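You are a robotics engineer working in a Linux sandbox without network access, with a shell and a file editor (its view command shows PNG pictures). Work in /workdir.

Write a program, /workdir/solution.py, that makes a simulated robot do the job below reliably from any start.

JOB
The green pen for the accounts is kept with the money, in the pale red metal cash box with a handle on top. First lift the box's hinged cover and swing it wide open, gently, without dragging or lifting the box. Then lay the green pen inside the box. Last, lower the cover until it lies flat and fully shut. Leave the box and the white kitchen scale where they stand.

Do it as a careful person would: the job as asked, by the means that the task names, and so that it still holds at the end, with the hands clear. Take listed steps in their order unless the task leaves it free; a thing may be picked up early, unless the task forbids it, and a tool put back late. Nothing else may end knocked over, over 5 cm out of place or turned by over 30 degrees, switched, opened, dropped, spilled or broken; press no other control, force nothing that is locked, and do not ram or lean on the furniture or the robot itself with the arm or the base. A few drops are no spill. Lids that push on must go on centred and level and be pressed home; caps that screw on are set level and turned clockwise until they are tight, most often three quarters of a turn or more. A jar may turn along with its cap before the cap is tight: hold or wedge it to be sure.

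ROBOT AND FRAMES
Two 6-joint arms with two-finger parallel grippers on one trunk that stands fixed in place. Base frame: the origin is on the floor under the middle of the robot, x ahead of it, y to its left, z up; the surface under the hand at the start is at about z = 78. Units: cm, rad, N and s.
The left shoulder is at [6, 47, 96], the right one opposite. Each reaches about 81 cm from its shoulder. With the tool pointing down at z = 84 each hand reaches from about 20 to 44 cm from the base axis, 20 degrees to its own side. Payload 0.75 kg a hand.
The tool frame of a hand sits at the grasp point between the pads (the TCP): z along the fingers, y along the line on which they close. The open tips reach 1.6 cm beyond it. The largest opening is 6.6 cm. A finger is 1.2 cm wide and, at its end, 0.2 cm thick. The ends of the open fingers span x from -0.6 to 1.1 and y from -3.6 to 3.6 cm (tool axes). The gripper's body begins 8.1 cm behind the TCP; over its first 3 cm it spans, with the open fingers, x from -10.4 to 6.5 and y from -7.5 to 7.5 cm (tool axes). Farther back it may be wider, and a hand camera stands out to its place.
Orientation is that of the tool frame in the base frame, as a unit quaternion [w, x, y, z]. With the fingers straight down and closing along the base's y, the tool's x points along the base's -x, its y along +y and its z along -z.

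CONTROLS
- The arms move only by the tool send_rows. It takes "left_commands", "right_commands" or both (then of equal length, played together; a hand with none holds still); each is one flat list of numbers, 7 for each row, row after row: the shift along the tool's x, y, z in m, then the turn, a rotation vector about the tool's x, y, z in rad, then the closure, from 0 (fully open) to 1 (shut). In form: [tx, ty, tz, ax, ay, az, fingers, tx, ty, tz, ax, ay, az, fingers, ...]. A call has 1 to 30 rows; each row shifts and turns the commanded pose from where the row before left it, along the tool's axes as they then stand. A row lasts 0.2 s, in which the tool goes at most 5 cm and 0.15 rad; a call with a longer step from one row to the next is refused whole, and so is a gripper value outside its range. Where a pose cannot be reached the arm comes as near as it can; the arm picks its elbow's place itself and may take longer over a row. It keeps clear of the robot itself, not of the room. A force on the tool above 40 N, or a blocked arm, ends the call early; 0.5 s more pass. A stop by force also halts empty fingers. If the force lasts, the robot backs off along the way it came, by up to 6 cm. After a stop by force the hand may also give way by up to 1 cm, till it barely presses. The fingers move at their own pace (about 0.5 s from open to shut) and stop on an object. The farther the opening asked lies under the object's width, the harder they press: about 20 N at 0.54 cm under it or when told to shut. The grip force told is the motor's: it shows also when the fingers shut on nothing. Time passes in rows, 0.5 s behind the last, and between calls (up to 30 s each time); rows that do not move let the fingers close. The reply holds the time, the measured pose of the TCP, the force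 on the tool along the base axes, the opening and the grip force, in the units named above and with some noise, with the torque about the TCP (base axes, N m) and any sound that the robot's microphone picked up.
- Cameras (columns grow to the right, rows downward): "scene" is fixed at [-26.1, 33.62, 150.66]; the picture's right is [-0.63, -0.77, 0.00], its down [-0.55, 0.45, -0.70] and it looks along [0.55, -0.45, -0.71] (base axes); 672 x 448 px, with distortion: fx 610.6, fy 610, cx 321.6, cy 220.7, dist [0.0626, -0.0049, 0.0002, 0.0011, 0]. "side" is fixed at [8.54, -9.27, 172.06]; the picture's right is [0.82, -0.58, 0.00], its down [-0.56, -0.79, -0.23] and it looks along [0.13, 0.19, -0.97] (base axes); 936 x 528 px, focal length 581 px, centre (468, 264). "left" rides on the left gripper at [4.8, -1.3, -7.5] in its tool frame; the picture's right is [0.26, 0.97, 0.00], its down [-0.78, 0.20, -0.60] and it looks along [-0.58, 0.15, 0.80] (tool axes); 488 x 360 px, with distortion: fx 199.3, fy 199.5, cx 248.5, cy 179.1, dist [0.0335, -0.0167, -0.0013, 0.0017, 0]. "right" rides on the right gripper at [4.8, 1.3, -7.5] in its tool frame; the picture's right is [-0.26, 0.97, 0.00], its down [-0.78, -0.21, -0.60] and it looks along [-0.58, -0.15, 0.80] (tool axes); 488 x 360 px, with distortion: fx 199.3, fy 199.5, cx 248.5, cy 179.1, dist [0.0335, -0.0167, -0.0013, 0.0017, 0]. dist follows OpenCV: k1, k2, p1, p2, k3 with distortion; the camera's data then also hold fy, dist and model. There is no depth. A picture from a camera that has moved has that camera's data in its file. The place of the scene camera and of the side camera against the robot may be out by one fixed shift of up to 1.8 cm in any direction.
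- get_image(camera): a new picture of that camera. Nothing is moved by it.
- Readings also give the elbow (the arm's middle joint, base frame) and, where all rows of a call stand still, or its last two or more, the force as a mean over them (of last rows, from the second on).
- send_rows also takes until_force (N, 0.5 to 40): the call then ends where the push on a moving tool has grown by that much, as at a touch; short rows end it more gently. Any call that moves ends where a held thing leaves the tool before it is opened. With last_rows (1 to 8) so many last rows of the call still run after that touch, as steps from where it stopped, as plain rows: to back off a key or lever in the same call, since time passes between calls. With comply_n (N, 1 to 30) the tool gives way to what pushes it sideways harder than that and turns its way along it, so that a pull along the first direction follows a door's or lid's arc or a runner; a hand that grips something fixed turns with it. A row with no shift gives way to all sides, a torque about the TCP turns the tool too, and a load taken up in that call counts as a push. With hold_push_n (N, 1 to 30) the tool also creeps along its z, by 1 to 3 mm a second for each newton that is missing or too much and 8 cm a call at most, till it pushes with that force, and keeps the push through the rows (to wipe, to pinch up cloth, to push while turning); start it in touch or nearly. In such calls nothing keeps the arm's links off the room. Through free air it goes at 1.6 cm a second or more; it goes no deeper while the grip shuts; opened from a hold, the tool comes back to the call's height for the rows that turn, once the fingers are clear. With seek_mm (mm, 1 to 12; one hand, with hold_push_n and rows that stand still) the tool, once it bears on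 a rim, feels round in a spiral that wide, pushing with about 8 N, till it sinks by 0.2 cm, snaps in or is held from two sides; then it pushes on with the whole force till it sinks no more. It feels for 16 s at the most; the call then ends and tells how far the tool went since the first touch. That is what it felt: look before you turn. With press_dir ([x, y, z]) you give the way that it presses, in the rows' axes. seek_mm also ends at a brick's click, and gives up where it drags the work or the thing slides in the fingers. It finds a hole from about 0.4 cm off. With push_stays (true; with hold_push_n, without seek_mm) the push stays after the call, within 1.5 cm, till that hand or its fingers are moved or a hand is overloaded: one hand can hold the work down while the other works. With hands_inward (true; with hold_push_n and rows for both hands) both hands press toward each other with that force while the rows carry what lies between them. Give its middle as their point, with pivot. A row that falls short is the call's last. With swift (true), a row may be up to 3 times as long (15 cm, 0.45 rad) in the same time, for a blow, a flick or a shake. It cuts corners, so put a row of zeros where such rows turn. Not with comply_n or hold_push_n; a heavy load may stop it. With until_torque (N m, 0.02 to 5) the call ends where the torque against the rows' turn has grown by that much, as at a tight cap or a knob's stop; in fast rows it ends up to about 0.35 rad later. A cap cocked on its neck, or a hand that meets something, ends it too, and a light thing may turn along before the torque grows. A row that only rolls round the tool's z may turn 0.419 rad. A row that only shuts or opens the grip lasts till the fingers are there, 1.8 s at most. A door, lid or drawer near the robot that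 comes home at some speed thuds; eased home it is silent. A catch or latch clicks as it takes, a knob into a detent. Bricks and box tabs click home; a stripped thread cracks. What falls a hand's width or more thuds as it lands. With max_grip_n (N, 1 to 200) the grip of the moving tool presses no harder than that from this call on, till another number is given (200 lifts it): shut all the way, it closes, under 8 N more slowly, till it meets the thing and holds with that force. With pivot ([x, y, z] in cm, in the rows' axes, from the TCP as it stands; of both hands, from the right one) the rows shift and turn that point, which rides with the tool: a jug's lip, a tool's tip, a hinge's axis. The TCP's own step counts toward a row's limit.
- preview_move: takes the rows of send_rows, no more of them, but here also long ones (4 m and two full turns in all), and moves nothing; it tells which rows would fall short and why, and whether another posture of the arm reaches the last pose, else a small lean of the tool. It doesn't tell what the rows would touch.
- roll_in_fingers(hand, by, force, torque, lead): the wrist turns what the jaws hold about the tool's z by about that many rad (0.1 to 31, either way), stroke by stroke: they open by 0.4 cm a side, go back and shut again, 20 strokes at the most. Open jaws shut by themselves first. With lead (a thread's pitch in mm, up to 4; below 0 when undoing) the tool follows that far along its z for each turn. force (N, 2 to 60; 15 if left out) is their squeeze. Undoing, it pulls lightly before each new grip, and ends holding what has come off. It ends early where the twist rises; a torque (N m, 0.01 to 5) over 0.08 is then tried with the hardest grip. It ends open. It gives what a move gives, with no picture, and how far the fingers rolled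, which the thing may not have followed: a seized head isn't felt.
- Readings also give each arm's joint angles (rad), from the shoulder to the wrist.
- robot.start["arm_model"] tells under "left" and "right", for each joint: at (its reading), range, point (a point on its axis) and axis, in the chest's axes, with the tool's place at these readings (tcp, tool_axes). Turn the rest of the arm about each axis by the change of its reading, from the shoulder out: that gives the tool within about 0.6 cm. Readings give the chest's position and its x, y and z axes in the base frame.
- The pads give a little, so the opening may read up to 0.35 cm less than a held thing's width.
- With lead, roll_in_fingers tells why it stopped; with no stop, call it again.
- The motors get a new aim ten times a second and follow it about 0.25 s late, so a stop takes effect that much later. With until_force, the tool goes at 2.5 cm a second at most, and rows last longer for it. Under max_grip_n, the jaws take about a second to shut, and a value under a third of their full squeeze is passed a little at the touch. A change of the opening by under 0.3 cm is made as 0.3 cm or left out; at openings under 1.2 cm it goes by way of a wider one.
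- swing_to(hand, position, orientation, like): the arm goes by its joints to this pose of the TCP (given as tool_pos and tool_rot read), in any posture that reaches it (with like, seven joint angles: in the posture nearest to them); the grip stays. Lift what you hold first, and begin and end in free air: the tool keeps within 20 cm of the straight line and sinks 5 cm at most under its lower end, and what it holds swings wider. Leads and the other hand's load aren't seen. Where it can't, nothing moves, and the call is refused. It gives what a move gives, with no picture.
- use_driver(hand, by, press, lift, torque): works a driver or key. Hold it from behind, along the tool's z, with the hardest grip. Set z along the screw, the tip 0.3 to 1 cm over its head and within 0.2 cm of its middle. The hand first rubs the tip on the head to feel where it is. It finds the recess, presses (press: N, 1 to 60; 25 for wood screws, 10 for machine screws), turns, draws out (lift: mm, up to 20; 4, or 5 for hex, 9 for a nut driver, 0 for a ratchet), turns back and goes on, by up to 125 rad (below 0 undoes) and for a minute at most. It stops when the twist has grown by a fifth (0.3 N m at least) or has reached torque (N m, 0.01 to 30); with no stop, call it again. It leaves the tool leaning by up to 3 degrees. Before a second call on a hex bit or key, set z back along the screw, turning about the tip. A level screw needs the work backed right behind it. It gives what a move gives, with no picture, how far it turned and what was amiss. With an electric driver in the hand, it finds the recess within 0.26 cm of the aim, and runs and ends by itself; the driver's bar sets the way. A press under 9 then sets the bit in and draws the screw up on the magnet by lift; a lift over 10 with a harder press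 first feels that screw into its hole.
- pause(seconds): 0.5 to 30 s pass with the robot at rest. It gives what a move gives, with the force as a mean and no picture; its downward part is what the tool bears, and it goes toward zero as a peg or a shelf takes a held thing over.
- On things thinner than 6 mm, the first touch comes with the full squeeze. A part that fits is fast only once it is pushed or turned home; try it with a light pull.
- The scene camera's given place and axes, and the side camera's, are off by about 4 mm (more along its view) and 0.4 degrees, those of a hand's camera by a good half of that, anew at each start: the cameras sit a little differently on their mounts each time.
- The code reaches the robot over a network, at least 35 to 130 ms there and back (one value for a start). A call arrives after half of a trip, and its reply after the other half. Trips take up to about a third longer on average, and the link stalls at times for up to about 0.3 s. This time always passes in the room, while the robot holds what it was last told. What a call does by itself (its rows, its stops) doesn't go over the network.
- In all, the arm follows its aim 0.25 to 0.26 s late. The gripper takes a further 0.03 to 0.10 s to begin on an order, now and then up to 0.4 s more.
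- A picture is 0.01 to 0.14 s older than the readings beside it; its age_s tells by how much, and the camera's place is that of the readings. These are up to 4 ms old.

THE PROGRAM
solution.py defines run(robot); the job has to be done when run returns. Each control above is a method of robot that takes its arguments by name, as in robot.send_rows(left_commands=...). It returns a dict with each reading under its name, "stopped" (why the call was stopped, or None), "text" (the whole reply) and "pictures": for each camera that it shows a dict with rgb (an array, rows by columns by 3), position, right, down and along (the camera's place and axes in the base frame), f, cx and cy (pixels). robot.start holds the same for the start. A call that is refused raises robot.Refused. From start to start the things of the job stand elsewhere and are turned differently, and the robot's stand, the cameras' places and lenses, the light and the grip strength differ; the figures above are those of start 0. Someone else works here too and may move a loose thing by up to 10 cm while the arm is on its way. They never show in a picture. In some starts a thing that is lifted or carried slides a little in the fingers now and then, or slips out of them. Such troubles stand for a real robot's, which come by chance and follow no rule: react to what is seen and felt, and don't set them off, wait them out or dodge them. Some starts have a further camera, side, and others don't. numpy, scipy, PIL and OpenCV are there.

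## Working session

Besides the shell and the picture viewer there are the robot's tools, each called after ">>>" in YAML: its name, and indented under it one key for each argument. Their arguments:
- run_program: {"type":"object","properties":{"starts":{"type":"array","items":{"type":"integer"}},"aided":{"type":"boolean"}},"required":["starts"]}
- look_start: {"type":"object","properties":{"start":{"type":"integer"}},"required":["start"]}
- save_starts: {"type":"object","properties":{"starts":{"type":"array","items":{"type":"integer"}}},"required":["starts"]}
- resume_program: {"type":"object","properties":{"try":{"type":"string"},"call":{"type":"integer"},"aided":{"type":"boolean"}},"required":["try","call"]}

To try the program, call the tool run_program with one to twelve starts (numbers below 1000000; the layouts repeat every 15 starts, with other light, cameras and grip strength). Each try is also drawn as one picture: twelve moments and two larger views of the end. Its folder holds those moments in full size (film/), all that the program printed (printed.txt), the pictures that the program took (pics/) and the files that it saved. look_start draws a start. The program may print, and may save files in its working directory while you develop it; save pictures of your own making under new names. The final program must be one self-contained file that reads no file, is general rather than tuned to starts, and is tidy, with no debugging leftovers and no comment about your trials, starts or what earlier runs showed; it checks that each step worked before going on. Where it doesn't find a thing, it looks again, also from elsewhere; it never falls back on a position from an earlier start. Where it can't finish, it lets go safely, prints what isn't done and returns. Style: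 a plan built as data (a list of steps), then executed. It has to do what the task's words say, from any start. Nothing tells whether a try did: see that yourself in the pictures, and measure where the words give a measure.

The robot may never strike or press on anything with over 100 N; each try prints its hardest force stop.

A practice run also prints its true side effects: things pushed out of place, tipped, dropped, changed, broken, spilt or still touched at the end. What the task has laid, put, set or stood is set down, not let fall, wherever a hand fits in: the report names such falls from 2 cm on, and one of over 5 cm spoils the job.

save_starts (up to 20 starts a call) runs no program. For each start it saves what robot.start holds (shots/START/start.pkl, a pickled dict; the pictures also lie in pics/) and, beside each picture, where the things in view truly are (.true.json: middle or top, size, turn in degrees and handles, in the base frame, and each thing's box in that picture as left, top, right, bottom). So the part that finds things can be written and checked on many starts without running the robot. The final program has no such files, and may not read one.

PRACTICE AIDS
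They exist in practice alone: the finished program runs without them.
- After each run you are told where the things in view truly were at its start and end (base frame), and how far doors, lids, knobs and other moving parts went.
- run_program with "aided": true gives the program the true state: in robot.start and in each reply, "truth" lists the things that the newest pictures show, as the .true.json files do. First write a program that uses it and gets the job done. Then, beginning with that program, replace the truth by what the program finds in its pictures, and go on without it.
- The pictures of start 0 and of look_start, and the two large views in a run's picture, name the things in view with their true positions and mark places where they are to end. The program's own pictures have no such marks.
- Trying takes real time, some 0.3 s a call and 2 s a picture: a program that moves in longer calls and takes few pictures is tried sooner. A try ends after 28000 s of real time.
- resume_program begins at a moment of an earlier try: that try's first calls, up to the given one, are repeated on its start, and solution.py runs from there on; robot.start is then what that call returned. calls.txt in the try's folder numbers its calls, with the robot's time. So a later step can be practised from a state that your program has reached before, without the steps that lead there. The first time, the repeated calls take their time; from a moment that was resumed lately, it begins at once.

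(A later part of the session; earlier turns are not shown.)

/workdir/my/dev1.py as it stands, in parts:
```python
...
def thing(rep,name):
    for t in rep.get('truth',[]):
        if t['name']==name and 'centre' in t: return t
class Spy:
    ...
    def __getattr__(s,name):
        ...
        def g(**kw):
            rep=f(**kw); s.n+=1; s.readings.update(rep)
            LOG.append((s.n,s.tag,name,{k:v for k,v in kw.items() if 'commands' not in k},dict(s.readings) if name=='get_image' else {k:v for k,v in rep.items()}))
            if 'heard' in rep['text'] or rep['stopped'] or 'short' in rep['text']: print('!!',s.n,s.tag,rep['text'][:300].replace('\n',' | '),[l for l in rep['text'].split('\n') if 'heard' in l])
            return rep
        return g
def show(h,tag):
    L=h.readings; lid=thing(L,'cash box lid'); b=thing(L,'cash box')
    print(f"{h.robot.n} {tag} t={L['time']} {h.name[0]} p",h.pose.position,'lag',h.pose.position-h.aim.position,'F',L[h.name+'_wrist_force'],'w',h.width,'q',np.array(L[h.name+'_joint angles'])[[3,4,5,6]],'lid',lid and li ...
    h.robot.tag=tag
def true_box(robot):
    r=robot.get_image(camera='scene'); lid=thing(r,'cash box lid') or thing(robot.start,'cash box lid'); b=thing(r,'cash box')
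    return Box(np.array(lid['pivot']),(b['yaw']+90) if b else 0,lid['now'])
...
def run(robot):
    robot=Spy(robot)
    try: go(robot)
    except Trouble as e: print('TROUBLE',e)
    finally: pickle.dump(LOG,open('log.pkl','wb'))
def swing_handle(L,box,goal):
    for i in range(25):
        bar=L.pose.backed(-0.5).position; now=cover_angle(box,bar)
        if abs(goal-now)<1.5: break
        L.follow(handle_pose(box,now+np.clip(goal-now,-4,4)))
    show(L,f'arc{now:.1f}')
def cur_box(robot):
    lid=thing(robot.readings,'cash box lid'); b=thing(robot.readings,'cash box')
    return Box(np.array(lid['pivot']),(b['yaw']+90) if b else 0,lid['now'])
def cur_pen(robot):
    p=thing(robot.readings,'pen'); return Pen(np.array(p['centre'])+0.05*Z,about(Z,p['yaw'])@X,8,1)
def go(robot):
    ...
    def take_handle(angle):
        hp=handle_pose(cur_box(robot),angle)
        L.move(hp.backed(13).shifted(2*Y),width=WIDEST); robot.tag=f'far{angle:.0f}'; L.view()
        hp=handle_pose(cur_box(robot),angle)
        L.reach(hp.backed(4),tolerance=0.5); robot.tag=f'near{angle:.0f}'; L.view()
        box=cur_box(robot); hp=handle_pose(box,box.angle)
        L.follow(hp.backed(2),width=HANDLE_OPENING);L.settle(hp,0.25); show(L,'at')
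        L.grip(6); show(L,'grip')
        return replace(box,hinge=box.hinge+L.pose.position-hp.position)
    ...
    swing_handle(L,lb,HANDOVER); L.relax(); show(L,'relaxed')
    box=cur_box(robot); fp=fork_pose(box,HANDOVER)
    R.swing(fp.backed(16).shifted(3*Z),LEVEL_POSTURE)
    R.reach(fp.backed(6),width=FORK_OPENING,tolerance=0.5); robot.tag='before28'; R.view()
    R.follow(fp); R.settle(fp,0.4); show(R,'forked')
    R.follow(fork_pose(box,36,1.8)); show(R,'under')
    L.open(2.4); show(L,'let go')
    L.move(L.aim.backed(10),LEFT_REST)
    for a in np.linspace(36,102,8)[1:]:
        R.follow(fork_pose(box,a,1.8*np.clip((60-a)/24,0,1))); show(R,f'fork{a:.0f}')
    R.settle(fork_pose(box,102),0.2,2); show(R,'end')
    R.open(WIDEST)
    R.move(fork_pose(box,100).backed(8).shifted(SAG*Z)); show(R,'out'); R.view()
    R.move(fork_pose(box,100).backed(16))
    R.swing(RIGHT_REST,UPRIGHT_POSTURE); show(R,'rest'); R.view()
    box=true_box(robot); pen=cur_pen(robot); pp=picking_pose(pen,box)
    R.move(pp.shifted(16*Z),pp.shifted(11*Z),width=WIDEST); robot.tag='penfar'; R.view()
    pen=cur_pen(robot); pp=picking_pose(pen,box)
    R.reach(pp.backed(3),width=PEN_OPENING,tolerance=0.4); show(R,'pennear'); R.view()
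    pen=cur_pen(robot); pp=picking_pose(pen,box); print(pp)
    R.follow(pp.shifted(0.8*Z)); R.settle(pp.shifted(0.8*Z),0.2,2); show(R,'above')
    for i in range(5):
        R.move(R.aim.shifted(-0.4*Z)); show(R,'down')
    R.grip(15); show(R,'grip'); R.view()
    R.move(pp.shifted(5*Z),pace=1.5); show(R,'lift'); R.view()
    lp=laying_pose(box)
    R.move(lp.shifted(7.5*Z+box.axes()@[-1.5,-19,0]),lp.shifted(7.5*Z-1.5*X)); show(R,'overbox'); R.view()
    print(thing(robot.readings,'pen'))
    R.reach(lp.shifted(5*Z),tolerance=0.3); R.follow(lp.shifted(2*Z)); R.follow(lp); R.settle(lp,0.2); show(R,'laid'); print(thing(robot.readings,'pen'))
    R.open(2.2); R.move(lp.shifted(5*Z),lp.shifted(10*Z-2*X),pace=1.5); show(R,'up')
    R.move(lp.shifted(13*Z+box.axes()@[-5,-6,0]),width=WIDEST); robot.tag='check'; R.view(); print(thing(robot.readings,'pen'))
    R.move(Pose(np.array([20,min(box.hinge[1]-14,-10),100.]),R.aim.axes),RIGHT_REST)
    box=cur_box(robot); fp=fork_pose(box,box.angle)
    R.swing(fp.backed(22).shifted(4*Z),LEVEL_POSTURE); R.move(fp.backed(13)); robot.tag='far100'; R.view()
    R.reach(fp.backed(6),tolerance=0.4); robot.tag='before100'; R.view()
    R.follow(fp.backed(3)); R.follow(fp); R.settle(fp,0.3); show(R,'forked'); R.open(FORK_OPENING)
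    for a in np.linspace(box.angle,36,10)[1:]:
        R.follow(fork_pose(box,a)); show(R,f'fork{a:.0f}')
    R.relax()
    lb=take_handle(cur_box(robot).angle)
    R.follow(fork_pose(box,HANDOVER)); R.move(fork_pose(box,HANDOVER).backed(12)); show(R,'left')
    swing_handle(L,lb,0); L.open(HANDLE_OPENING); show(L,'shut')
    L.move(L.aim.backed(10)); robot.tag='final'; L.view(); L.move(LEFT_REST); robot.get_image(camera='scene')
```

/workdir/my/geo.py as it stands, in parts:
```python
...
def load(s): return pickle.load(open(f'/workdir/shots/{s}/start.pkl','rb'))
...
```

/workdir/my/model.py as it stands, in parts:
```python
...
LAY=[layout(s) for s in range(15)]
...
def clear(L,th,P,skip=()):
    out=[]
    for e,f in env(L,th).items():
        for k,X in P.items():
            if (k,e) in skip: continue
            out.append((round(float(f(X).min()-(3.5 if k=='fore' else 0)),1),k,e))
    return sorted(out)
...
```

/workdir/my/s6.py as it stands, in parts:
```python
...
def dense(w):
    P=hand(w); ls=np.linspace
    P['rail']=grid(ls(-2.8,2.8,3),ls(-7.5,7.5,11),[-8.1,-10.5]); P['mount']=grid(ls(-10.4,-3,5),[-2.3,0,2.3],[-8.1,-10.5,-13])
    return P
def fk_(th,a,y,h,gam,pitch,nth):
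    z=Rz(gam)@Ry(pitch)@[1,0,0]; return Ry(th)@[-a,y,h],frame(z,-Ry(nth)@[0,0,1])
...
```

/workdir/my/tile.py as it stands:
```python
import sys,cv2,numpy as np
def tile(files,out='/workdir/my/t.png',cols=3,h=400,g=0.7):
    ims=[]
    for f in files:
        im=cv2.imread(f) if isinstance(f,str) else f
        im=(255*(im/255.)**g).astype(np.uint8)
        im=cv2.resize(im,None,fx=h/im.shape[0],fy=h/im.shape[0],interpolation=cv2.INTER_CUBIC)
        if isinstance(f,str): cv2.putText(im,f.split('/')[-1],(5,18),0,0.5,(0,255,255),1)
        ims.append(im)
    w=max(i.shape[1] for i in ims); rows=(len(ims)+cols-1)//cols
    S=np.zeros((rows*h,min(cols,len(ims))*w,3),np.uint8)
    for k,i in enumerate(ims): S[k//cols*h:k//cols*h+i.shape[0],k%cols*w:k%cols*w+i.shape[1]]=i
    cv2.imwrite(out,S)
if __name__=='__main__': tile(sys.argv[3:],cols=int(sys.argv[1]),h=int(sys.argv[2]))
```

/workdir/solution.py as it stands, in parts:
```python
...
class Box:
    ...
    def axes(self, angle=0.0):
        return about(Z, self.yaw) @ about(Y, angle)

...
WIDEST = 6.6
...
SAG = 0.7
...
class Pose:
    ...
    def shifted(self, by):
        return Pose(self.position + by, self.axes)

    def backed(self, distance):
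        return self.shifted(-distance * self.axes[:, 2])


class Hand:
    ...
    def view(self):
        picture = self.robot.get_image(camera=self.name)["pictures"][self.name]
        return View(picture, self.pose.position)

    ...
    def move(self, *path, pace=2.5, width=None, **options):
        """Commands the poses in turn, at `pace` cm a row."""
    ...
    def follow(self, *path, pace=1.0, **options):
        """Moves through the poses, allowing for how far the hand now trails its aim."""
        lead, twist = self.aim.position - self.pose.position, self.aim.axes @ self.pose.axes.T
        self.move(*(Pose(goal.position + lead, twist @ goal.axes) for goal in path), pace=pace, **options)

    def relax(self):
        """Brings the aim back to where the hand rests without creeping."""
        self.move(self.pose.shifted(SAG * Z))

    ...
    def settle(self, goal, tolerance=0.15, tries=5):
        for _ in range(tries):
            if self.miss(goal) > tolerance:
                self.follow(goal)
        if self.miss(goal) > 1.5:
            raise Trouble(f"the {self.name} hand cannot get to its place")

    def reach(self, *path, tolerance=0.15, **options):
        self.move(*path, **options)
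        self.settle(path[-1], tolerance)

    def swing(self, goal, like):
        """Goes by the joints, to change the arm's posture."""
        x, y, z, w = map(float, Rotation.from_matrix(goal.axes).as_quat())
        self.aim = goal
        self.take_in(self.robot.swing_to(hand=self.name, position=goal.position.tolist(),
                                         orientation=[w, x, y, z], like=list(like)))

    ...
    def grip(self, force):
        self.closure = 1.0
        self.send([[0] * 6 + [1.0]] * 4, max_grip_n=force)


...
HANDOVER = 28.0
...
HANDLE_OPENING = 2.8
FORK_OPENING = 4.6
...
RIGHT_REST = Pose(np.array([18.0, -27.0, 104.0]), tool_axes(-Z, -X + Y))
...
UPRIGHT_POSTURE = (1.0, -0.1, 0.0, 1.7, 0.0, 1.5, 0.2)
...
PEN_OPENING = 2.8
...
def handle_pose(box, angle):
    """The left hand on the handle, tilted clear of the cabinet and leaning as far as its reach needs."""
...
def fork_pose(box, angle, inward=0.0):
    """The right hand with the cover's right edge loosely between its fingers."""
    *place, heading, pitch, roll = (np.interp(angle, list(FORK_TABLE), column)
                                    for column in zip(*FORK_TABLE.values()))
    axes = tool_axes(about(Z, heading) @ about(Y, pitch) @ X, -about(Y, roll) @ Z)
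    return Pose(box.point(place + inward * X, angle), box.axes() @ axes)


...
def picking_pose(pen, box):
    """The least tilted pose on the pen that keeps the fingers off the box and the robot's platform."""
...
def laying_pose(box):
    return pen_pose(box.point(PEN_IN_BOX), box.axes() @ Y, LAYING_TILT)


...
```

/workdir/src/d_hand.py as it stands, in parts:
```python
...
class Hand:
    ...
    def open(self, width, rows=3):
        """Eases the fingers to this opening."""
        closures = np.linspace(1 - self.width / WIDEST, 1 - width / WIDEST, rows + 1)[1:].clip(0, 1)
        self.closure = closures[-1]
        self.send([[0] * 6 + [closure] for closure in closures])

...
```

```bash
cd /workdir; python3 -c "
import pickle
L=pickle.load(open('runs/008_start9/log.pkl','rb'))
for n,tag,name,kw,r in L[43:]:
    print(n,tag,name,r.get('time'),r['right_tool_pos'],[(t['centre'],t['yaw']) for t in r['truth'] if t['name']=='pen'])
"; cd runs/008_start9/pics;python3 /workdir/my/tile.py 4 300 $(ls *.png | tail -5) ../film/$(ls ../film | tail -1)
```

```text
44 out send_rows 55.3 [34.16, -14.53, 89.06] [([24.8, -18.7, 78.5], 101.0)]
45 out swing_to 59.5 [18.05, -27.11, 103.08] [([24.8, -18.7, 78.5], 101.0)]
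46 rest get_image 59.5 [18.05, -27.11, 103.08] [([24.8, -18.7, 78.5], 101.0)]
47 rest get_image 59.5 [18.05, -27.11, 103.08] [([24.8, -18.7, 78.5], 101.0)]
48 rest send_rows 62.8 [25.18, -20.69, 90.92] [([24.8, -18.7, 78.5], 101.0)]
49 penfar get_image 62.8 [25.18, -20.69, 90.92] [([24.8, -18.7, 78.5], 101.0)]
50 penfar send_rows 64.4 [25.19, -21.38, 82.79] [([26.0, -13.7, 78.5], 101.0)]
51 pennear get_image 64.4 [25.19, -21.38, 82.79] [([26.3, -13.1, 78.5], 101.0)]
52 pennear send_rows 66.6 [26.53, -15.5, 80.28] [([27.7, -9.1, 78.5], 98.0)]
53 pennear send_rows 67.4 [26.64, -14.92, 80.31] [([27.9, -8.7, 78.5], 99.0)]
54 pennear send_rows 68.2 [26.61, -14.87, 80.29] [([28.0, -8.6, 78.5], 99.0)]
55 above send_rows 69.1 [26.72, -14.7, 80.29] [([28.1, -8.5, 78.5], 99.0)]
56 down send_rows 69.9 [26.71, -14.71, 79.84] [([28.6, -8.4, 78.4], 99.0)]
57 down send_rows 70.7 [26.76, -14.68, 79.58] [([28.6, -8.4, 78.4], 99.0)]
58 down send_rows 71.5 [26.82, -14.65, 79.59] [([28.6, -8.4, 78.4], 99.0)]
59 down send_rows 72.4 [26.84, -14.65, 79.59] [([28.6, -8.4, 78.4], 99.0)]
60 down send_rows 73.2 [26.71, -14.7, 79.57] [([28.6, -8.4, 78.4], 99.0)]
```

View /workdir/my/t.png

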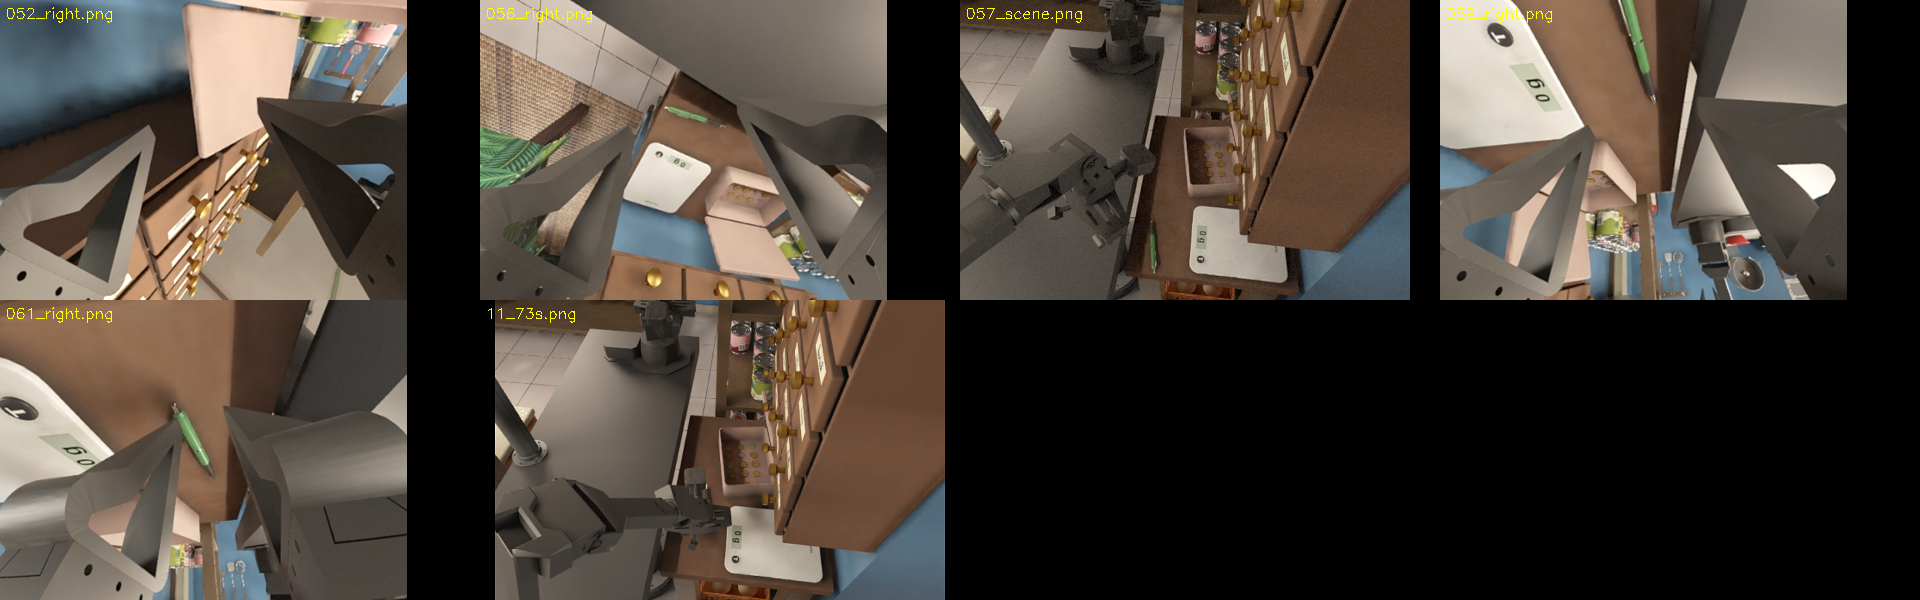

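```bash
cd /workdir; python3 - <<'E'
s=open('my/dev1.py').read()
a=s.index("    for a in np.linspace(36,102,8)"); b=s.index("    R.grip(15)")
s=s[:a]+'''    for a in np.linspace(36,80,6)[1:]:
        R.follow(fork_pose(box,a,1.8*np.clip((60-a)/24,0,1)))
    show(R,'fork80'); R.view()
    for i in range(4):
        e=90-cur_box(robot).angle
        if e<2: break
        a+=min(e,7); R.follow(fork_pose(box,a)); show(R,f'fork{a:.0f}')
    robot.tag='forkend'; R.view()
    R.open(WIDEST)
    R.move(fork_pose(box,a).backed(8).shifted(SAG*Z),fork_pose(box,a).backed(16))
    R.swing(RIGHT_REST,UPRIGHT_POSTURE); show(R,'rest'); R.view()
    box=true_box(robot); pen=cur_pen(robot); pp=picking_pose(pen,box)
    R.move(pp.backed(18),pp.backed(11),width=WIDEST); robot.tag='penfar'; R.view()
    for i in range(6):
        pen=cur_pen(robot); pp=picking_pose(pen,box)
        R.move(pp.shifted(3.5*Z),width=4 if pen.middle[0]>25 else 3); show(R,'pennear'); R.view()
        if np.linalg.norm(cur_pen(robot).middle-pen.middle)<0.3: break
    pen=cur_pen(robot); pp=picking_pose(pen,box); print(pp.axes[:,2])
    R.follow(pp.shifted(2*Z),width=PEN_OPENING); R.follow(pp.shifted(0.7*Z)); show(R,'above'); base=rd['right_wrist_force'][2]
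    for i in range(7):
        R.move(R.aim.shifted(-0.25*Z)); show(R,'down')
        if rd['right_wrist_force'][2]>base+6: break
'''+s[b:]
s=s.replace("R.follow(fork_pose(box,a)); show(R,f'fork{a:.0f}')\n    R.relax()","R.follow(fork_pose(box,a)); print(round(a),cur_box(robot).angle,end='; ')\n    R.relax(); show(R,'down'); R.view()")
s=s.replace("""if 'heard' in rep['text'] or rep['stopped'] or 'short' in rep['text']: print('!!',s.n,s.tag,rep['text'][:300].replace('\\n',' | '),[l for l in rep['text'].split('\\n') if 'heard' in l])""","""odd=[l for l in rep['text'].split('\\n') if 'heard' in l or 'short' in l or 'stopped' in l or 'near' in l]
            if odd: print('!!',s.n,s.tag,odd)""")
s=s.replace("""'q',np.array(L[h.name+'_joint angles'])[[3,4,5,6]],""","")
s=s.replace("print(thing(robot.readings,'pen'))","print([thing(robot.readings,'pen').get(k) for k in('centre','yaw','tilt')] if thing(robot.readings,'pen') else None)")
s=s.replace("finally: pickle","finally: print('.'*2500); pickle")
open('my/dev1.py','w').write(s)
E
cat src/*.py my/dev1.py > solution.py
```

```text
(no output)
```

>>> run_program:
  starts: [9]
  aided: true

```text
start 9: the program ran to its end; ended at 141 s after 117 calls; force stops 0; side effects: none; picture: runs/009_start9/film.png
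truly, at the start (base frame, cm): cash box lid middle [34.9, 6.5, 84.7], turned to -0.0 degrees (shut 0.0, open 100.0); pen middle [24.8, -18.7, 78.5], turned 101.0 degrees; coriander drawer middle [48.2, -6.1, 102.4], slid to 0.0 (shut 0.0, open 11.3); cardamom drawer middle [48.2, -6.1, 111.9], slid to 0.0 (shut 0.0, open 11.3); cumin drawer middle [48.2, 6.2, 102.4], slid to 0.0 (shut 0.0, open 11.3); cloves drawer middle [48.2, 6.2, 111.9], slid to 0.0 (shut 0.0, open 11.3); turmeric drawer middle [48.2, 18.5, 102.4], slid to 0.0 (shut 0.0, open 11.3); curry powder drawer middle [48.2, 18.5, 111.9], slid to 0.0 (shut 0.0, open 11.3); pepper drawer middle [48.2, -18.4, 102.4], slid to 0.0 (shut 0.0, open 11.3); fenugreek drawer middle [48.2, -18.4, 111.9], slid to 0.0 (shut 0.0, open 11.3); dried anchovies drawer middle [48.2, -6.1, 121.4], slid to 0.0 (shut 0.0, open 11.3); sugar drawer middle [48.2, 6.2, 121.4], slid to 0.0 (shut 0.0, open 11.3); salt drawer middle [48.2, 18.5, 121.4], slid to 0.0 (shut 0.0, open 11.3); peanuts drawer middle [48.2, -18.4, 121.4], slid to 0.0 (shut 0.0, open 11.3); cash box middle [35.0, 6.5, 81.0], turned -90.0 degrees; sesame drawer middle [48.2, -6.1, 130.9], slid to 0.0 (shut 0.0, open 11.3)
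truly, at the end (base frame, cm): cash box lid middle [34.4, 7.3, 84.7], turned to -0.0 degrees (shut 0.0, open 100.0); pen middle [34.7, 6.7, 79.0], turned 90.0 degrees; kitchen scale tare button middle [36.4, -22.0, 79.9], slid to -0.0 (shut 0.0, open 0.2); kitchen scale middle [45.0, -16.5, 78.9], turned -90.0 degrees; pepper drawer middle [48.2, -18.4, 102.4], slid to 0.0 (shut 0.0, open 11.3); coriander drawer middle [48.2, -6.1, 102.4], slid to 0.0 (shut 0.0, open 11.3); cash box middle [34.5, 7.3, 81.0], turned -87.0 degrees; fenugreek drawer middle [48.2, -18.4, 111.9], slid to 0.0 (shut 0.0, open 11.3); cardamom drawer middle [48.2, -6.1, 111.9], slid to 0.0 (shut 0.0, open 11.3); cumin drawer middle [48.2, 6.2, 102.4], slid to 0.0 (shut 0.0, open 11.3); cloves drawer middle [48.2, 6.2, 111.9], slid to 0.0 (shut 0.0, open 11.3); coconut jam can middle [42.0, 35.2, 84.0], turned -81.0 degrees; turmeric drawer middle [48.2, 18.5, 102.4], slid to 0.0 (shut 0.0, open 11.3); peanuts drawer middle [48.2, -18.4, 121.4], slid to 0.0 (shut 0.0, open 11.3); dried anchovies drawer middle [48.2, -6.1, 121.4], slid to 0.0 (shut 0.0, open 11.3); curry powder drawer middle [48.2, 18.5, 111.9], slid to 0.0 (shut 0.0, open 11.3)
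truly, parts that move: cash box lid turns from 0 (shut) to 100 (open) degrees: -0 at the start, -0 to 93.8 on the way, -0 at the end; coriander drawer slides from 0 (shut) to 113 (open) mm: 0 at the start, 0 to 0 on the way, 0 at the end; cardamom drawer slides from 0 (shut) to 113 (open) mm: 0 at the start, 0 to 0 on the way, 0 at the end; cumin drawer slides from 0 (shut) to 113 (open) mm: 0 at the start, 0 to 0 on the way, 0 at the end; cloves drawer slides from 0 (shut) to 113 (open) mm: 0 at the start, 0 to 0 on the way, 0 at the end; turmeric drawer slides from 0 (shut) to 113 (open) mm: 0 at the start, 0 to 0 on the way, 0 at the end; curry powder drawer slides from 0 (shut) to 113 (open) mm: 0 at the start, 0 to 0 on the way, 0 at the end; pepper drawer slides from 0 (shut) to 113 (open) mm: 0 at the start, 0 to 0 on the way, 0 at the end
....................................................................................................................................................................................................................................................................................................................................................................................................................................................................................................................................................................................................................................................................................................................................................................................................................................................................................................................................................................................................................................................................................................................................................................................................................................................................................................................................................................................................................................................................................................................................................................................................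...............................................................................................................................................................................................................................................................................................................................................................................................................................................................................................................................................................................................................................................................................................................................................................................................................................................................................................................................................................................................
```

```bash
cd /workdir; d=$(ls -d runs/* | tail -1); echo $d; cut -c1-170 $d/printed.txt | head -58
```

```text
runs/009_start9
11 at t=15.0 l p [30.29  6.48 88.02] lag [-0.12 -0.31  0.66] F [-0.6, -1.0, 5.8] w 2.81 lid -0.0 box ([35.0, 6.5, 81.0], -90.0)
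12 grip t=17.8 l p [30.52  6.66 87.84] lag [ 0.11 -0.13  0.48] F [-1.4, 3.6, 3.7] w 0.73 lid -0.0 box ([34.9, 6.5, 81.0], -90.0)
22 arc28.4 t=26.2 l p [33.57  6.63 92.96] lag [-0.19  0.18 -1.84] F [-0.2, 1.7, -10.7] w 0.6 lid 29.0 box ([34.9, 6.5, 81.0], -90.0)
23 relaxed t=27.0 l p [33.56  6.8  93.07] lag [-0.01  0.17 -0.59] F [-1.6, 7.7, -7.0] w 0.6 lid 29.7 box ([34.8, 6.6, 81.0], -89.0)
28 forked t=34.5 r p [33.77 -2.69 89.4 ] lag [-0.26 -0.31 -0.57] F [-6.6, -10.1, 4.6] w 4.6 lid 30.1 box ([34.7, 6.7, 81.0], -89.0)
29 under t=35.7 r p [35.98 -2.57 89.01] lag [-0.28 -0.3  -0.75] F [-7.4, -9.4, 5.9] w 4.6 lid 30.2 box ([34.7, 6.7, 81.0], -89.0)
30 let go t=37.6 l p [33.58  6.76 93.11] lag [ 0.01  0.13 -0.55] F [-1.7, 5.2, -2.1] w 2.42 lid 28.2 box ([34.7, 6.7, 81.0], -89.0)
36 fork80 t=46.8 r p [40.83 -1.97 92.02] lag [-0.61 -0.14 -0.84] F [-8.4, -8.6, 6.2] w 4.6 lid 82.8 box ([34.7, 6.7, 81.0], -89.0)
38 fork87 t=47.9 r p [42.04 -1.9  91.96] lag [-0.45 -0.17 -0.73] F [-9.3, -9.4, 6.5] w 4.6 lid 92.3 box ([34.7, 6.7, 81.0], -89.0)
42 rest t=56.3 r p [ 18.08 -27.11 103.08] lag [ 0.08 -0.11 -0.92] F [1.2, 0.6, -9.2] w 6.6 lid 92.4 box ([34.7, 6.7, 81.0], -89.0)
47 pennear t=61.1 r p [ 25.22 -20.7   83.36] lag [ 0.06 -0.17  0.11] F [-0.5, -2.3, 5.5] w 2.99 lid 92.4 box ([34.7, 6.7, 81.0], -89.0)
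[-0.06  0.29 -0.96]
50 above t=63.4 r p [ 25.13 -20.27  80.42] lag [0.   0.16 0.04] F [1.3, 1.8, 6.7] w 2.7 lid 92.4 box ([34.7, 6.7, 81.0], -89.0)
51 down t=64.2 r p [ 25.08 -20.31  80.23] lag [-0.05  0.12  0.1 ] F [1.9, 2.9, 6.7] w 2.7 lid 92.4 box ([34.7, 6.7, 81.0], -89.0)
52 down t=65.0 r p [ 25.15 -20.34  79.92] lag [0.02 0.09 0.04] F [1.2, 3.7, 6.4] w 2.7 lid 92.4 box ([34.7, 6.7, 81.0], -89.0)
53 down t=65.8 r p [ 25.15 -20.32  79.72] lag [0.02 0.11 0.09] F [2.7, 1.9, 6.8] w 2.7 lid 92.4 box ([34.7, 6.7, 81.0], -89.0)
54 down t=66.7 r p [ 25.16 -20.35  79.64] lag [0.03 0.08 0.26] F [1.2, -1.6, 13.1] w 2.73 lid 92.4 box ([34.7, 6.7, 81.0], -89.0)
55 grip t=70.0 r p [ 24.63 -20.4   79.63] lag [-0.5   0.03  0.25] F [-5.4, -5.1, 20.8] w 0.91 lid 92.4 box ([34.7, 6.7, 81.0], -89.0)
57 lift t=71.8 r p [ 24.64 -21.09  83.55] lag [-0.52 -0.56 -1.2 ] F [-0.9, -1.0, -10.8] w 0.91 lid 92.4 box ([34.7, 6.7, 81.0], -89.0)
59 overbox t=75.0 r p [32.04  3.81 87.86] lag [-0.31 -0.52 -0.58] F [-8.9, -18.8, -1.5] w 0.91 lid 92.4 box ([34.7, 6.7, 81.0], -89.0)
[[32.1, 5.6, 86.7], 89.0, 43]
70 laid t=84.6 r p [33.84  4.31 80.7 ] lag [-0.4  -0.43 -1.42] F [-4.0, -7.2, -0.7] w 0.91 lid 92.4 box ([34.7, 6.7, 81.0], -89.0)
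[[34.0, 6.1, 79.6], 88.0, 42]
72 up t=88.9 r p [31.72  3.6  87.81] lag [-0.13 -0.73 -3.13] F [1.5, 1.8, -7.6] w 2.21 lid 92.4 box ([34.7, 6.7, 81.0], -89.0)
[[34.9, 6.0, 79.0], 87.0, 54]
83 forked t=104.0 r p [42.4  -1.92 91.5 ] lag [-0.04 -0.42 -0.62] F [-8.2, -10.3, 6.1] w 6.6 lid 92.4 box ([34.7, 6.7, 81.0], -89.0)
86 93.8; 80 89.7; 74 83.2; 67 75.4; 61 71.7; 55 65.6; 49 58.5; 42 53.1; 36 48.9; 94 down t=115.1 r p [34.06 -2.31 90.11] lag [-0.29 -0.03 -1.08] F [1.3, 6.1, -3.1] w 4.63
102 at t=122.8 l p [33.17  7.01 93.07] lag [ 0.02 -0.16  0.73] F [-0.2, -0.7, 3.8] w 3.3 lid 27.2 box ([34.9, 7.3, 81.0], -88.0)
103 grip t=125.8 l p [33.18  7.03 92.85] lag [ 0.03 -0.14  0.51] F [-2.8, 2.9, 3.0] w 0.75 lid 27.0 box ([34.9, 7.3, 81.0], -88.0)
105 left t=128.3 r p [ 26.99 -11.64  92.18] lag [ 0.07  0.15 -0.96] F [6.0, 9.8, -10.4] w 4.6 lid 26.6 box ([34.9, 7.3, 81.0], -88.0)
112 arc-0.1 t=134.2 l p [30.3   6.93 87.88] lag [0.27 0.03 0.49] F [2.1, -0.7, 5.6] w 0.55 lid 1.0 box ([34.5, 7.3, 81.0], -87.0)
!! 113 arc-0.1 ['heard: thud']
113 shut t=136.1 l p [30.29  6.93 87.85] lag [0.26 0.03 0.46] F [3.6, -7.1, 1.2] w 2.76 lid -0.0 box ([34.5, 7.3, 81.0], -87.0)
..........................................................................................................................................................................
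```

```bash
cd /workdir; cat > my/lg.py <<'E'
import pickle,sys,glob,numpy as np
np.set_printoptions(precision=2,suppress=True,linewidth=200)
d=glob.glob(f'/workdir/runs/{int(sys.argv[1]):03d}_start{sys.argv[2]}')[0]
L=pickle.load(open(d+'/log.pkl','rb'))
def th(r,n):
    for t in r.get('truth',[]):
        if t['name']==n and 'centre' in t: return t
    return {}
h=sys.argv[5] if len(sys.argv)>5 else 'right'
for n,tag,name,kw,r in L:
    if int(sys.argv[3])<=n<=int(sys.argv[4]):
        b=th(r,'cash box'); print(n,tag,name[:4],r.get('time'),r[h+'_tool_pos'],r[h+'_wrist_force'],r[h+'_gripper_width'],'lid',th(r,'cash box lid').get('now'),b.get('centre',[])[:2],b.get('yaw'),th(r,'pen').get('centre') if h=='right' else '')
E
python3 my/lg.py 9 9 59 71; python3 my/lg.py 9 9 83 96;  python3 my/lg.py 9 9 97 113 left;  cd runs/009_start9/pics;python3 /workdir/my/tile.py 5 280 $(ls *.png | tail -19)
```

```text
59 lift send 75.0 [32.04, 3.81, 87.86] [-8.9, -18.8, -1.5] 0.91 lid 92.4 [34.7, 6.7] -89.0 [32.1, 5.6, 86.7]
60 overbox get_ 75.0 [32.04, 3.81, 87.86] [-8.9, -18.8, -1.5] 0.91 lid 92.4 [34.7, 6.7] -89.0 [32.1, 5.6, 86.7]
61 overbox send 76.2 [33.48, 3.93, 85.21] [-8.9, -17.3, 1.5] 0.91 lid 92.4 [34.7, 6.7] -89.0 [33.6, 5.7, 84.1]
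62 overbox send 77.0 [33.75, 4.31, 85.57] [-9.2, -14.9, 0.1] 0.91 lid 92.4 [34.7, 6.7] -89.0 [33.8, 6.1, 84.5]
63 overbox send 77.8 [33.93, 4.4, 85.67] [0.6, 1.5, 0.4] 0.91 lid 92.4 [34.7, 6.7] -89.0 [34.0, 6.2, 84.6]
64 overbox send 79.1 [34.17, 4.49, 84.21] [3.0, 4.5, 5.2] 0.91 lid 92.4 [34.7, 6.7] -89.0 [34.3, 6.3, 83.1]
65 overbox send 80.5 [34.08, 4.28, 80.78] [1.3, 2.5, 6.1] 0.91 lid 92.4 [34.7, 6.7] -89.0 [34.3, 6.1, 79.7]
66 overbox send 81.3 [33.9, 4.26, 80.71] [-3.9, -10.1, 3.3] 0.91 lid 92.4 [34.7, 6.7] -89.0 [34.0, 6.0, 79.6]
67 overbox send 82.1 [33.62, 4.22, 80.66] [-7.0, -14.1, 1.8] 0.91 lid 92.4 [34.7, 6.7] -89.0 [33.8, 6.0, 79.6]
68 overbox send 83.0 [33.62, 4.35, 80.7] [-1.6, -3.7, 2.0] 0.91 lid 92.4 [34.7, 6.7] -89.0 [33.8, 6.1, 79.6]
69 overbox send 83.8 [33.75, 4.37, 80.73] [0.9, 1.5, 1.9] 0.91 lid 92.4 [34.7, 6.7] -89.0 [33.9, 6.1, 79.6]
70 overbox send 84.6 [33.84, 4.31, 80.7] [-4.0, -7.2, -0.7] 0.91 lid 92.4 [34.7, 6.7] -89.0 [34.0, 6.1, 79.6]
71 laid send 86.9 [33.88, 4.34, 80.7] [6.5, 12.7, 0.1] 2.21 lid 92.4 [34.7, 6.7] -89.0 [34.3, 6.1, 79.1]
83 before100 send 104.0 [42.4, -1.92, 91.5] [-8.2, -10.3, 6.1] 6.6 lid 92.4 [34.7, 6.7] -89.0 [34.9, 6.0, 79.0]
84 forked send 105.4 [42.23, -1.73, 91.3] [-9.3, -9.8, 4.5] 4.6 lid 93.8 [34.7, 6.7] -89.0 [34.9, 6.0, 79.0]
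85 forked send 106.5 [41.73, -1.72, 90.39] [8.0, 9.2, -10.0] 4.6 lid 93.8 [34.7, 6.7] -89.0 [34.9, 6.0, 79.0]
86 forked send 107.5 [40.93, -1.82, 91.74] [9.8, 8.0, -11.4] 4.6 lid 89.7 [34.7, 6.7] -89.0 [34.9, 6.0, 79.0]
87 forked send 108.5 [39.84, -1.93, 92.49] [7.8, 9.2, -11.5] 4.6 lid 83.2 [34.7, 6.7] -89.0 [34.9, 6.0, 79.0]
88 forked send 109.5 [38.48, -1.93, 92.65] [8.3, 8.7, -11.6] 4.6 lid 75.4 [34.7, 6.7] -89.0 [34.9, 6.0, 79.0]
89 forked send 110.3 [37.89, -1.97, 92.52] [7.4, 8.8, -10.2] 4.63 lid 71.7 [34.7, 6.7] -89.0 [34.9, 6.0, 79.0]
90 forked send 111.4 [36.84, -2.15, 92.14] [8.6, 7.1, -10.7] 4.63 lid 65.6 [34.7, 6.7] -89.0 [34.9, 6.0, 79.0]
91 forked send 112.4 [35.62, -2.34, 91.54] [6.9, 7.4, -10.8] 4.63 lid 58.5 [34.7, 6.8] -89.0 [34.9, 6.1, 79.0]
92 forked send 113.2 [34.95, -2.17, 90.96] [6.3, 6.7, -10.7] 4.6 lid 53.1 [34.8, 7.2] -89.0 [35.0, 6.5, 79.0]
93 forked send 114.2 [34.35, -2.28, 90.49] [6.6, 6.4, -8.7] 4.6 lid 48.9 [34.9, 7.3] -88.0 [35.0, 6.6, 79.0]
94 forked send 115.1 [34.06, -2.31, 90.11] [1.3, 6.1, -3.1] 4.63 lid 27.7 [34.9, 7.3] -88.0 [35.0, 6.6, 79.0]
95 down get_ 115.1 [34.06, -2.31, 90.11] [1.3, 6.1, -3.1] 4.63 lid 27.7 [34.9, 7.3] -88.0 [35.0, 6.6, 79.0]
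96 down send 117.8 [34.04, -2.35, 90.06] [0.0, 4.3, -3.0] 4.63 lid 27.5 [34.9, 7.3] -88.0 [35.0, 6.6, 79.0]
97 far28 get_ 117.8 [27.58, 9.36, 104.88] [-4.0, 13.3, -6.0] 6.6 lid 27.5 [34.9, 7.3] -88.0 
98 far28 send 119.4 [31.33, 7.26, 97.4] [-0.6, -2.4, 5.1] 6.6 lid 27.4 [34.9, 7.3] -88.0 
99 far28 send 120.2 [31.51, 7.17, 96.5] [-2.8, 3.7, 4.0] 6.6 lid 27.4 [34.9, 7.3] -88.0 
100 near28 get_ 120.2 [31.51, 7.17, 96.5] [-2.8, 3.7, 4.0] 6.6 lid 27.4 [34.9, 7.3] -88.0 
101 near28 send 121.5 [32.3, 7.01, 94.91] [0.0, 0.2, 5.1] 5.41 lid 27.3 [34.9, 7.3] -88.0 
102 near28 send 122.8 [33.17, 7.01, 93.07] [-0.2, -0.7, 3.8] 3.3 lid 27.2 [34.9, 7.3] -88.0 
103 at send 125.8 [33.18, 7.03, 92.85] [-2.8, 2.9, 3.0] 0.75 lid 27.0 [34.9, 7.3] -88.0 
104 grip send 126.7 [33.16, 7.03, 92.83] [-2.5, 2.2, 2.8] 0.75 lid 26.8 [34.9, 7.3] -88.0 
105 grip send 128.3 [33.14, 7.03, 92.8] [-2.8, 6.9, 1.2] 0.75 lid 26.6 [34.9, 7.3] -88.0 
106 left send 129.2 [32.63, 7.03, 92.14] [0.4, -3.6, 5.0] 0.75 lid 22.6 [34.9, 7.3] -88.0 
107 left send 130.0 [32.26, 7.02, 91.64] [1.2, -0.2, 5.2] 0.75 lid 19.8 [34.9, 7.3] -88.0 
108 left send 130.8 [31.71, 7.06, 91.04] [4.5, -3.1, 4.0] 0.73 lid 16.4 [34.7, 7.4] -88.0 
109 left send 131.8 [31.22, 7.01, 90.21] [2.5, -0.1, 5.0] 0.57 lid 12.8 [34.5, 7.4] -87.0 
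110 left send 132.6 [30.84, 6.95, 89.41] [0.0, 0.3, 5.9] 0.57 lid 8.6 [34.5, 7.3] -87.0 
111 left send 133.4 [30.58, 6.93, 88.71] [0.5, -0.7, 6.7] 0.57 lid 5.1 [34.5, 7.3] -87.0 
112 left send 134.2 [30.3, 6.93, 87.88] [2.1, -0.7, 5.6] 0.55 lid 1.0 [34.5, 7.3] -87.0 
113 arc-0.1 send 136.1 [30.29, 6.93, 87.85] [3.6, -7.1, 1.2] 2.76 lid -0.0 [34.5, 7.3] -87.0 
```

View /workdir/my/t.png

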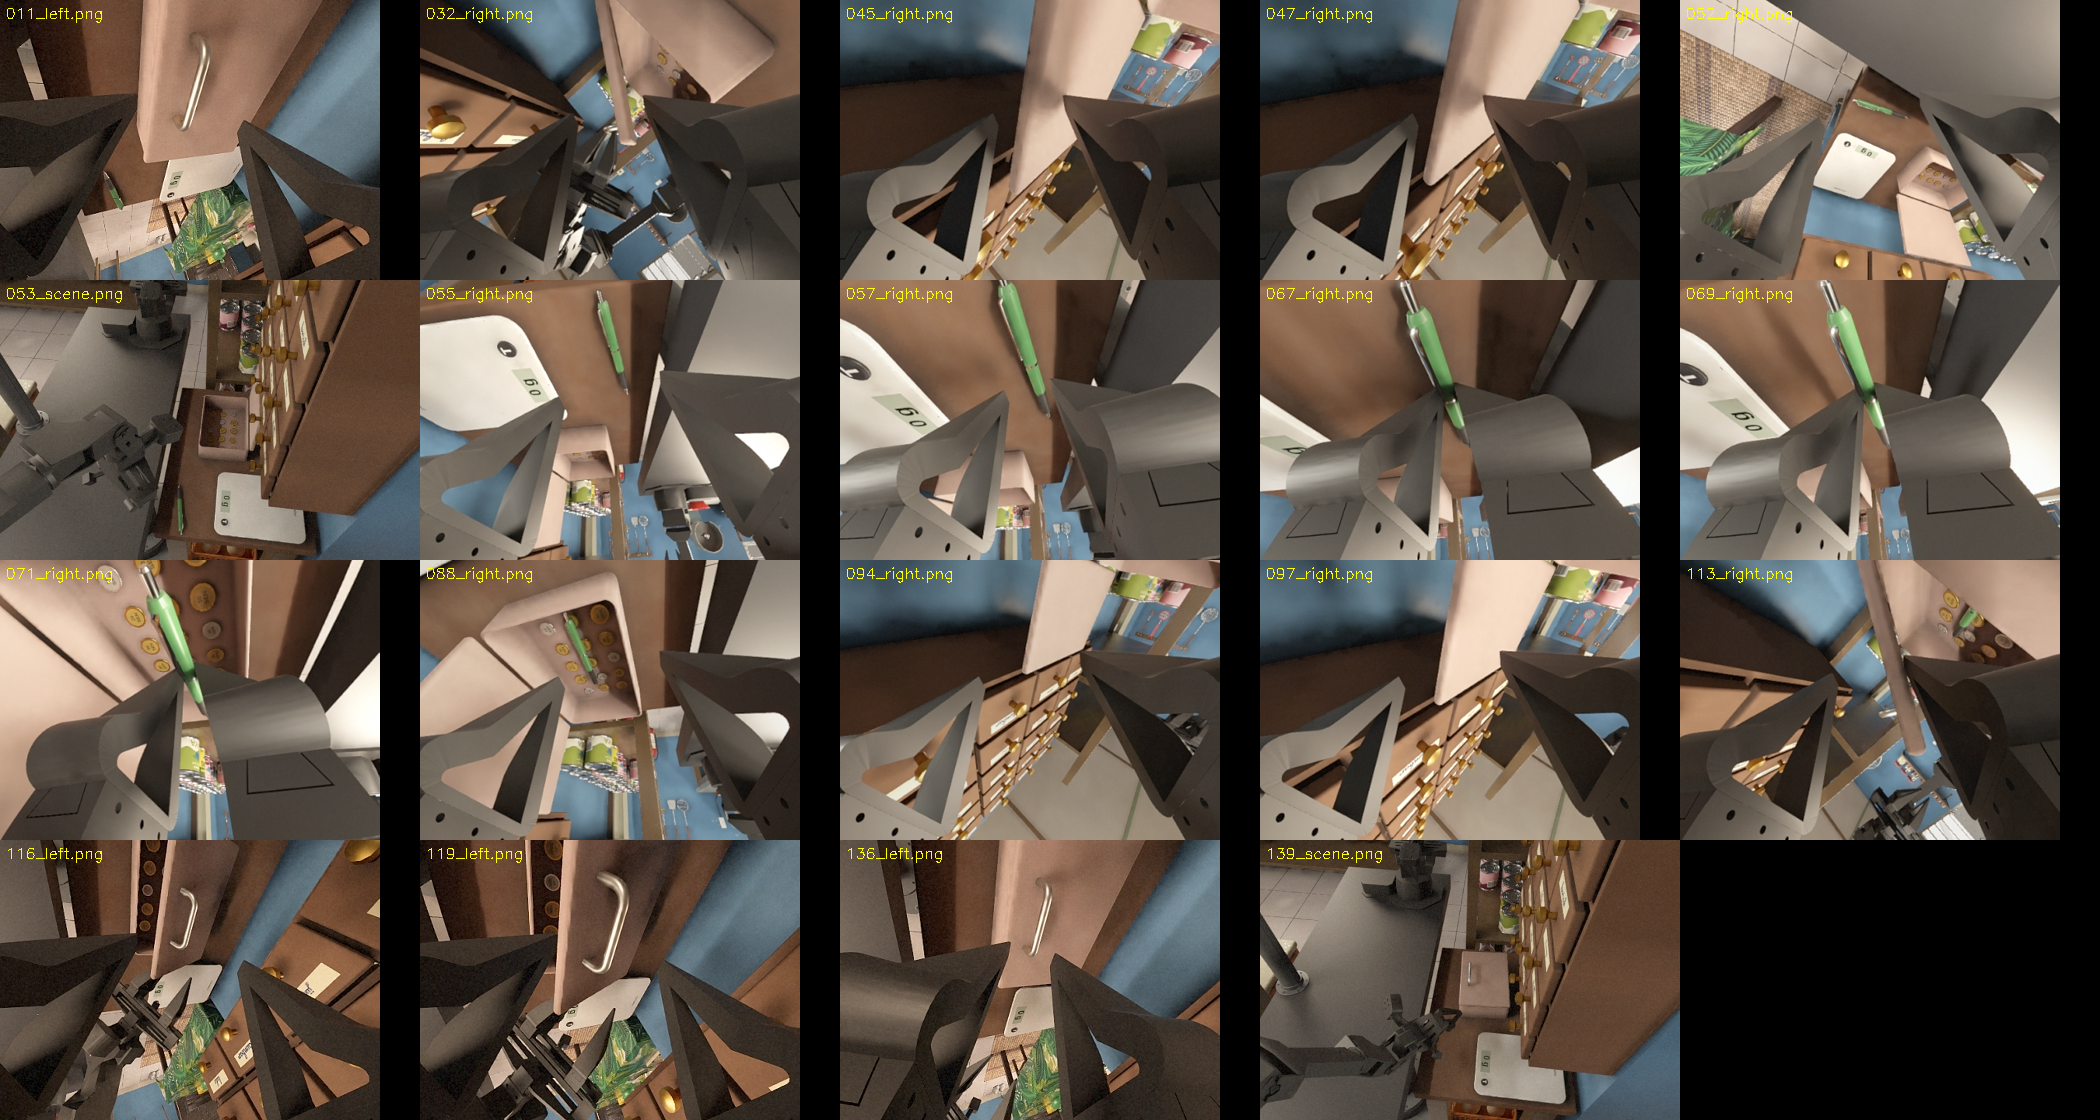

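```bash
cd /workdir; python3 -c "
import pickle
L=pickle.load(open('runs/009_start9/log.pkl','rb'))
for n,tag,name,kw,r in L[70:77]:
    print(n,tag,name,r.get('time'),r['right_tool_pos'],r['right_wrist_force'],r['right_gripper_width'],r['stopped'],[l for l in r['text'].split('\n') if not l.startswith(('left','right','chest','time'))])
"; cd my; python3 - <<'E'
from s6 import *
L=LAY[9]
for th,lid,a,p,n in((42,53,9.6,13.7,38.5),(49,58,9.5,11,44),(36,49,9.7,16,34)):
    pp,R=fk_(th,a,-9.1,.5,55,p,n); P={k:L['P']+pp+v@R.T for k,v in dense(4.6).items()}
    print(th,clear(L,lid,P)[:4])
E
```

```text
71 laid send_rows 86.9 [33.88, 4.34, 80.7] [6.5, 12.7, 0.1] 2.21 None []
72 laid send_rows 88.9 [31.72, 3.6, 87.81] [1.5, 1.8, -7.6] 2.21 None []
73 up send_rows 90.1 [28.83, -1.83, 91.8] [9.5, 17.2, 0.0] 6.6 None []
74 check get_image 90.1 [28.83, -1.83, 91.8] [9.5, 17.2, 0.0] 6.6 None ['taken']
75 check send_rows 93.7 [18.42, -26.52, 103.56] [5.6, 11.6, 4.1] 6.6 None []
76 check swing_to 97.8 [29.26, -19.25, 94.94] [3.5, 5.7, 9.0] 6.6 None []
77 check send_rows 99.2 [34.33, -12.65, 91.03] [-5.6, -8.3, 6.9] 6.6 None []
42 [(-0.4, 'fing', 'lid'), (3.4, 'fing', 'body'), (4.4, 'rail', 'knob'), (5.1, 'rail', 'lid')]
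49 [(-0.5, 'fing', 'lid'), (3.8, 'fing', 'body'), (3.9, 'rail', 'knob'), (5.2, 'rail', 'body')]
36 [(-0.6, 'fing', 'lid'), (2.8, 'fing', 'body'), (4.9, 'rail', 'lid'), (5.0, 'mount', 'lid')]
```

```bash
cd /workdir; python3 - <<'E'
s=open('my/dev1.py').read()
s=s.replace("print('.'*2500); ","")
s=s.replace("def show(h,tag):","OUT=open('out.txt','w')\nimport builtins\ndef print(*a,**k): builtins.print(*a,**k,file=OUT,flush=True)\ndef show(h,tag):")
s=s.replace("L.follow(hp.backed(2),width=HANDLE_OPENING);L.settle(hp,0.25)","L.follow(hp.backed(2),width=HANDLE_OPENING,max_grip_n=20);L.settle(hp,0.25)")
s=s.replace("""    box=true_box(robot); pen=cur_pen(robot); pp""","""    box=cur_box(robot); lp=laying_pose(box); chk=lp.shifted(13*Z+box.axes()@[-5,-6,0])
    R.move(Pose(np.array([20,min(box.hinge[1]-14,-10),102.]),chk.axes),chk); robot.tag='check0'; R.view()
    box=true_box(robot); pen=cur_pen(robot); pp""")
s=s.replace("""    R.grip(15); show(R,'grip'); R.view()
    R.move(pp.shifted(5*Z),pace=1.5); show(R,'lift'); R.view()
    lp=laying_pose(box)
    R.move(lp.shifted(7.5*Z+box.axes()@[-1.5,-19,0]),lp.shifted(7.5*Z-1.5*X)); show(R,'overbox'); R.view()
""","""    R.move(R.aim.shifted(0.25*Z)); R.grip(15); show(R,'grip')
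    R.move(pp.shifted(5*Z),pace=1.5); show(R,'lift'); R.view()
    lp=laying_pose(box); high=lp.shifted(6.5*Z-1*X)
    R.reach(Pose(R.aim.position*[1,1,0]+high.position*Z,R.aim.axes),tolerance=0.6)
    R.follow(high.shifted(-14*Y),high,pace=2.5); show(R,'overbox'); R.view()
""")
s=s.replace("R.reach(lp.shifted(5*Z),tolerance=0.3); R.follow(lp.shifted(2*Z)); R.follow(lp); R.settle(lp,0.2)","R.settle(lp.shifted(5.5*Z),0.4,2); R.follow(lp.shifted(2*Z)); R.follow(lp); R.settle(lp,0.35,2)")
s=s.replace("""R.move(lp.shifted(5*Z),lp.shifted(10*Z-2*X),pace=1.5); show(R,'up')
    R.move(lp.shifted(13*Z+box.axes()@[-5,-6,0]),width=WIDEST)""","""R.follow(lp.shifted(4*Z)); show(R,'up4'); R.follow(lp.shifted(7*Z-X)); show(R,'up')
    R.follow(chk,width=WIDEST,pace=2)""")
s=s.replace("""    for a in np.linspace(box.angle,36,10)[1:]:
        R.follow(fork_pose(box,a)); print(round(a),cur_box(robot).angle,end='; ')""","""    for a in np.linspace(box.angle,30,11)[1:]:
        R.follow(fork_pose(box,a),width=np.interp(a,(35,60,80),(2.5,3.8,4.6))); b=cur_box(robot); print(round(a),b.angle,b.hinge[:2],b.yaw,end='; ')""")
s=s.replace("R.follow(fork_pose(box,HANDOVER)); R.move(","R.open(FORK_OPENING); R.move(")
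s=s.replace("swing_handle(L,lb,0); L.open(HANDLE_OPENING)","swing_handle(L,lb,4); L.follow(handle_pose(lb,0),pace=0.2); show(L,'0'); L.move(L.aim.shifted(-0.6*Z),pace=0.15); show(L,'press'); L.open(HANDLE_OPENING)")
s=s.replace("L.move(L.aim.backed(10)); robot.tag='final'","L.move(L.aim.backed(4)); L.move(L.aim.backed(9).shifted(2*Y),width=WIDEST,max_grip_n=20); robot.tag='final'")
open('my/dev1.py','w').write(s)
E
cat src/*.py my/dev1.py > solution.py
```

```text
(no output)
```

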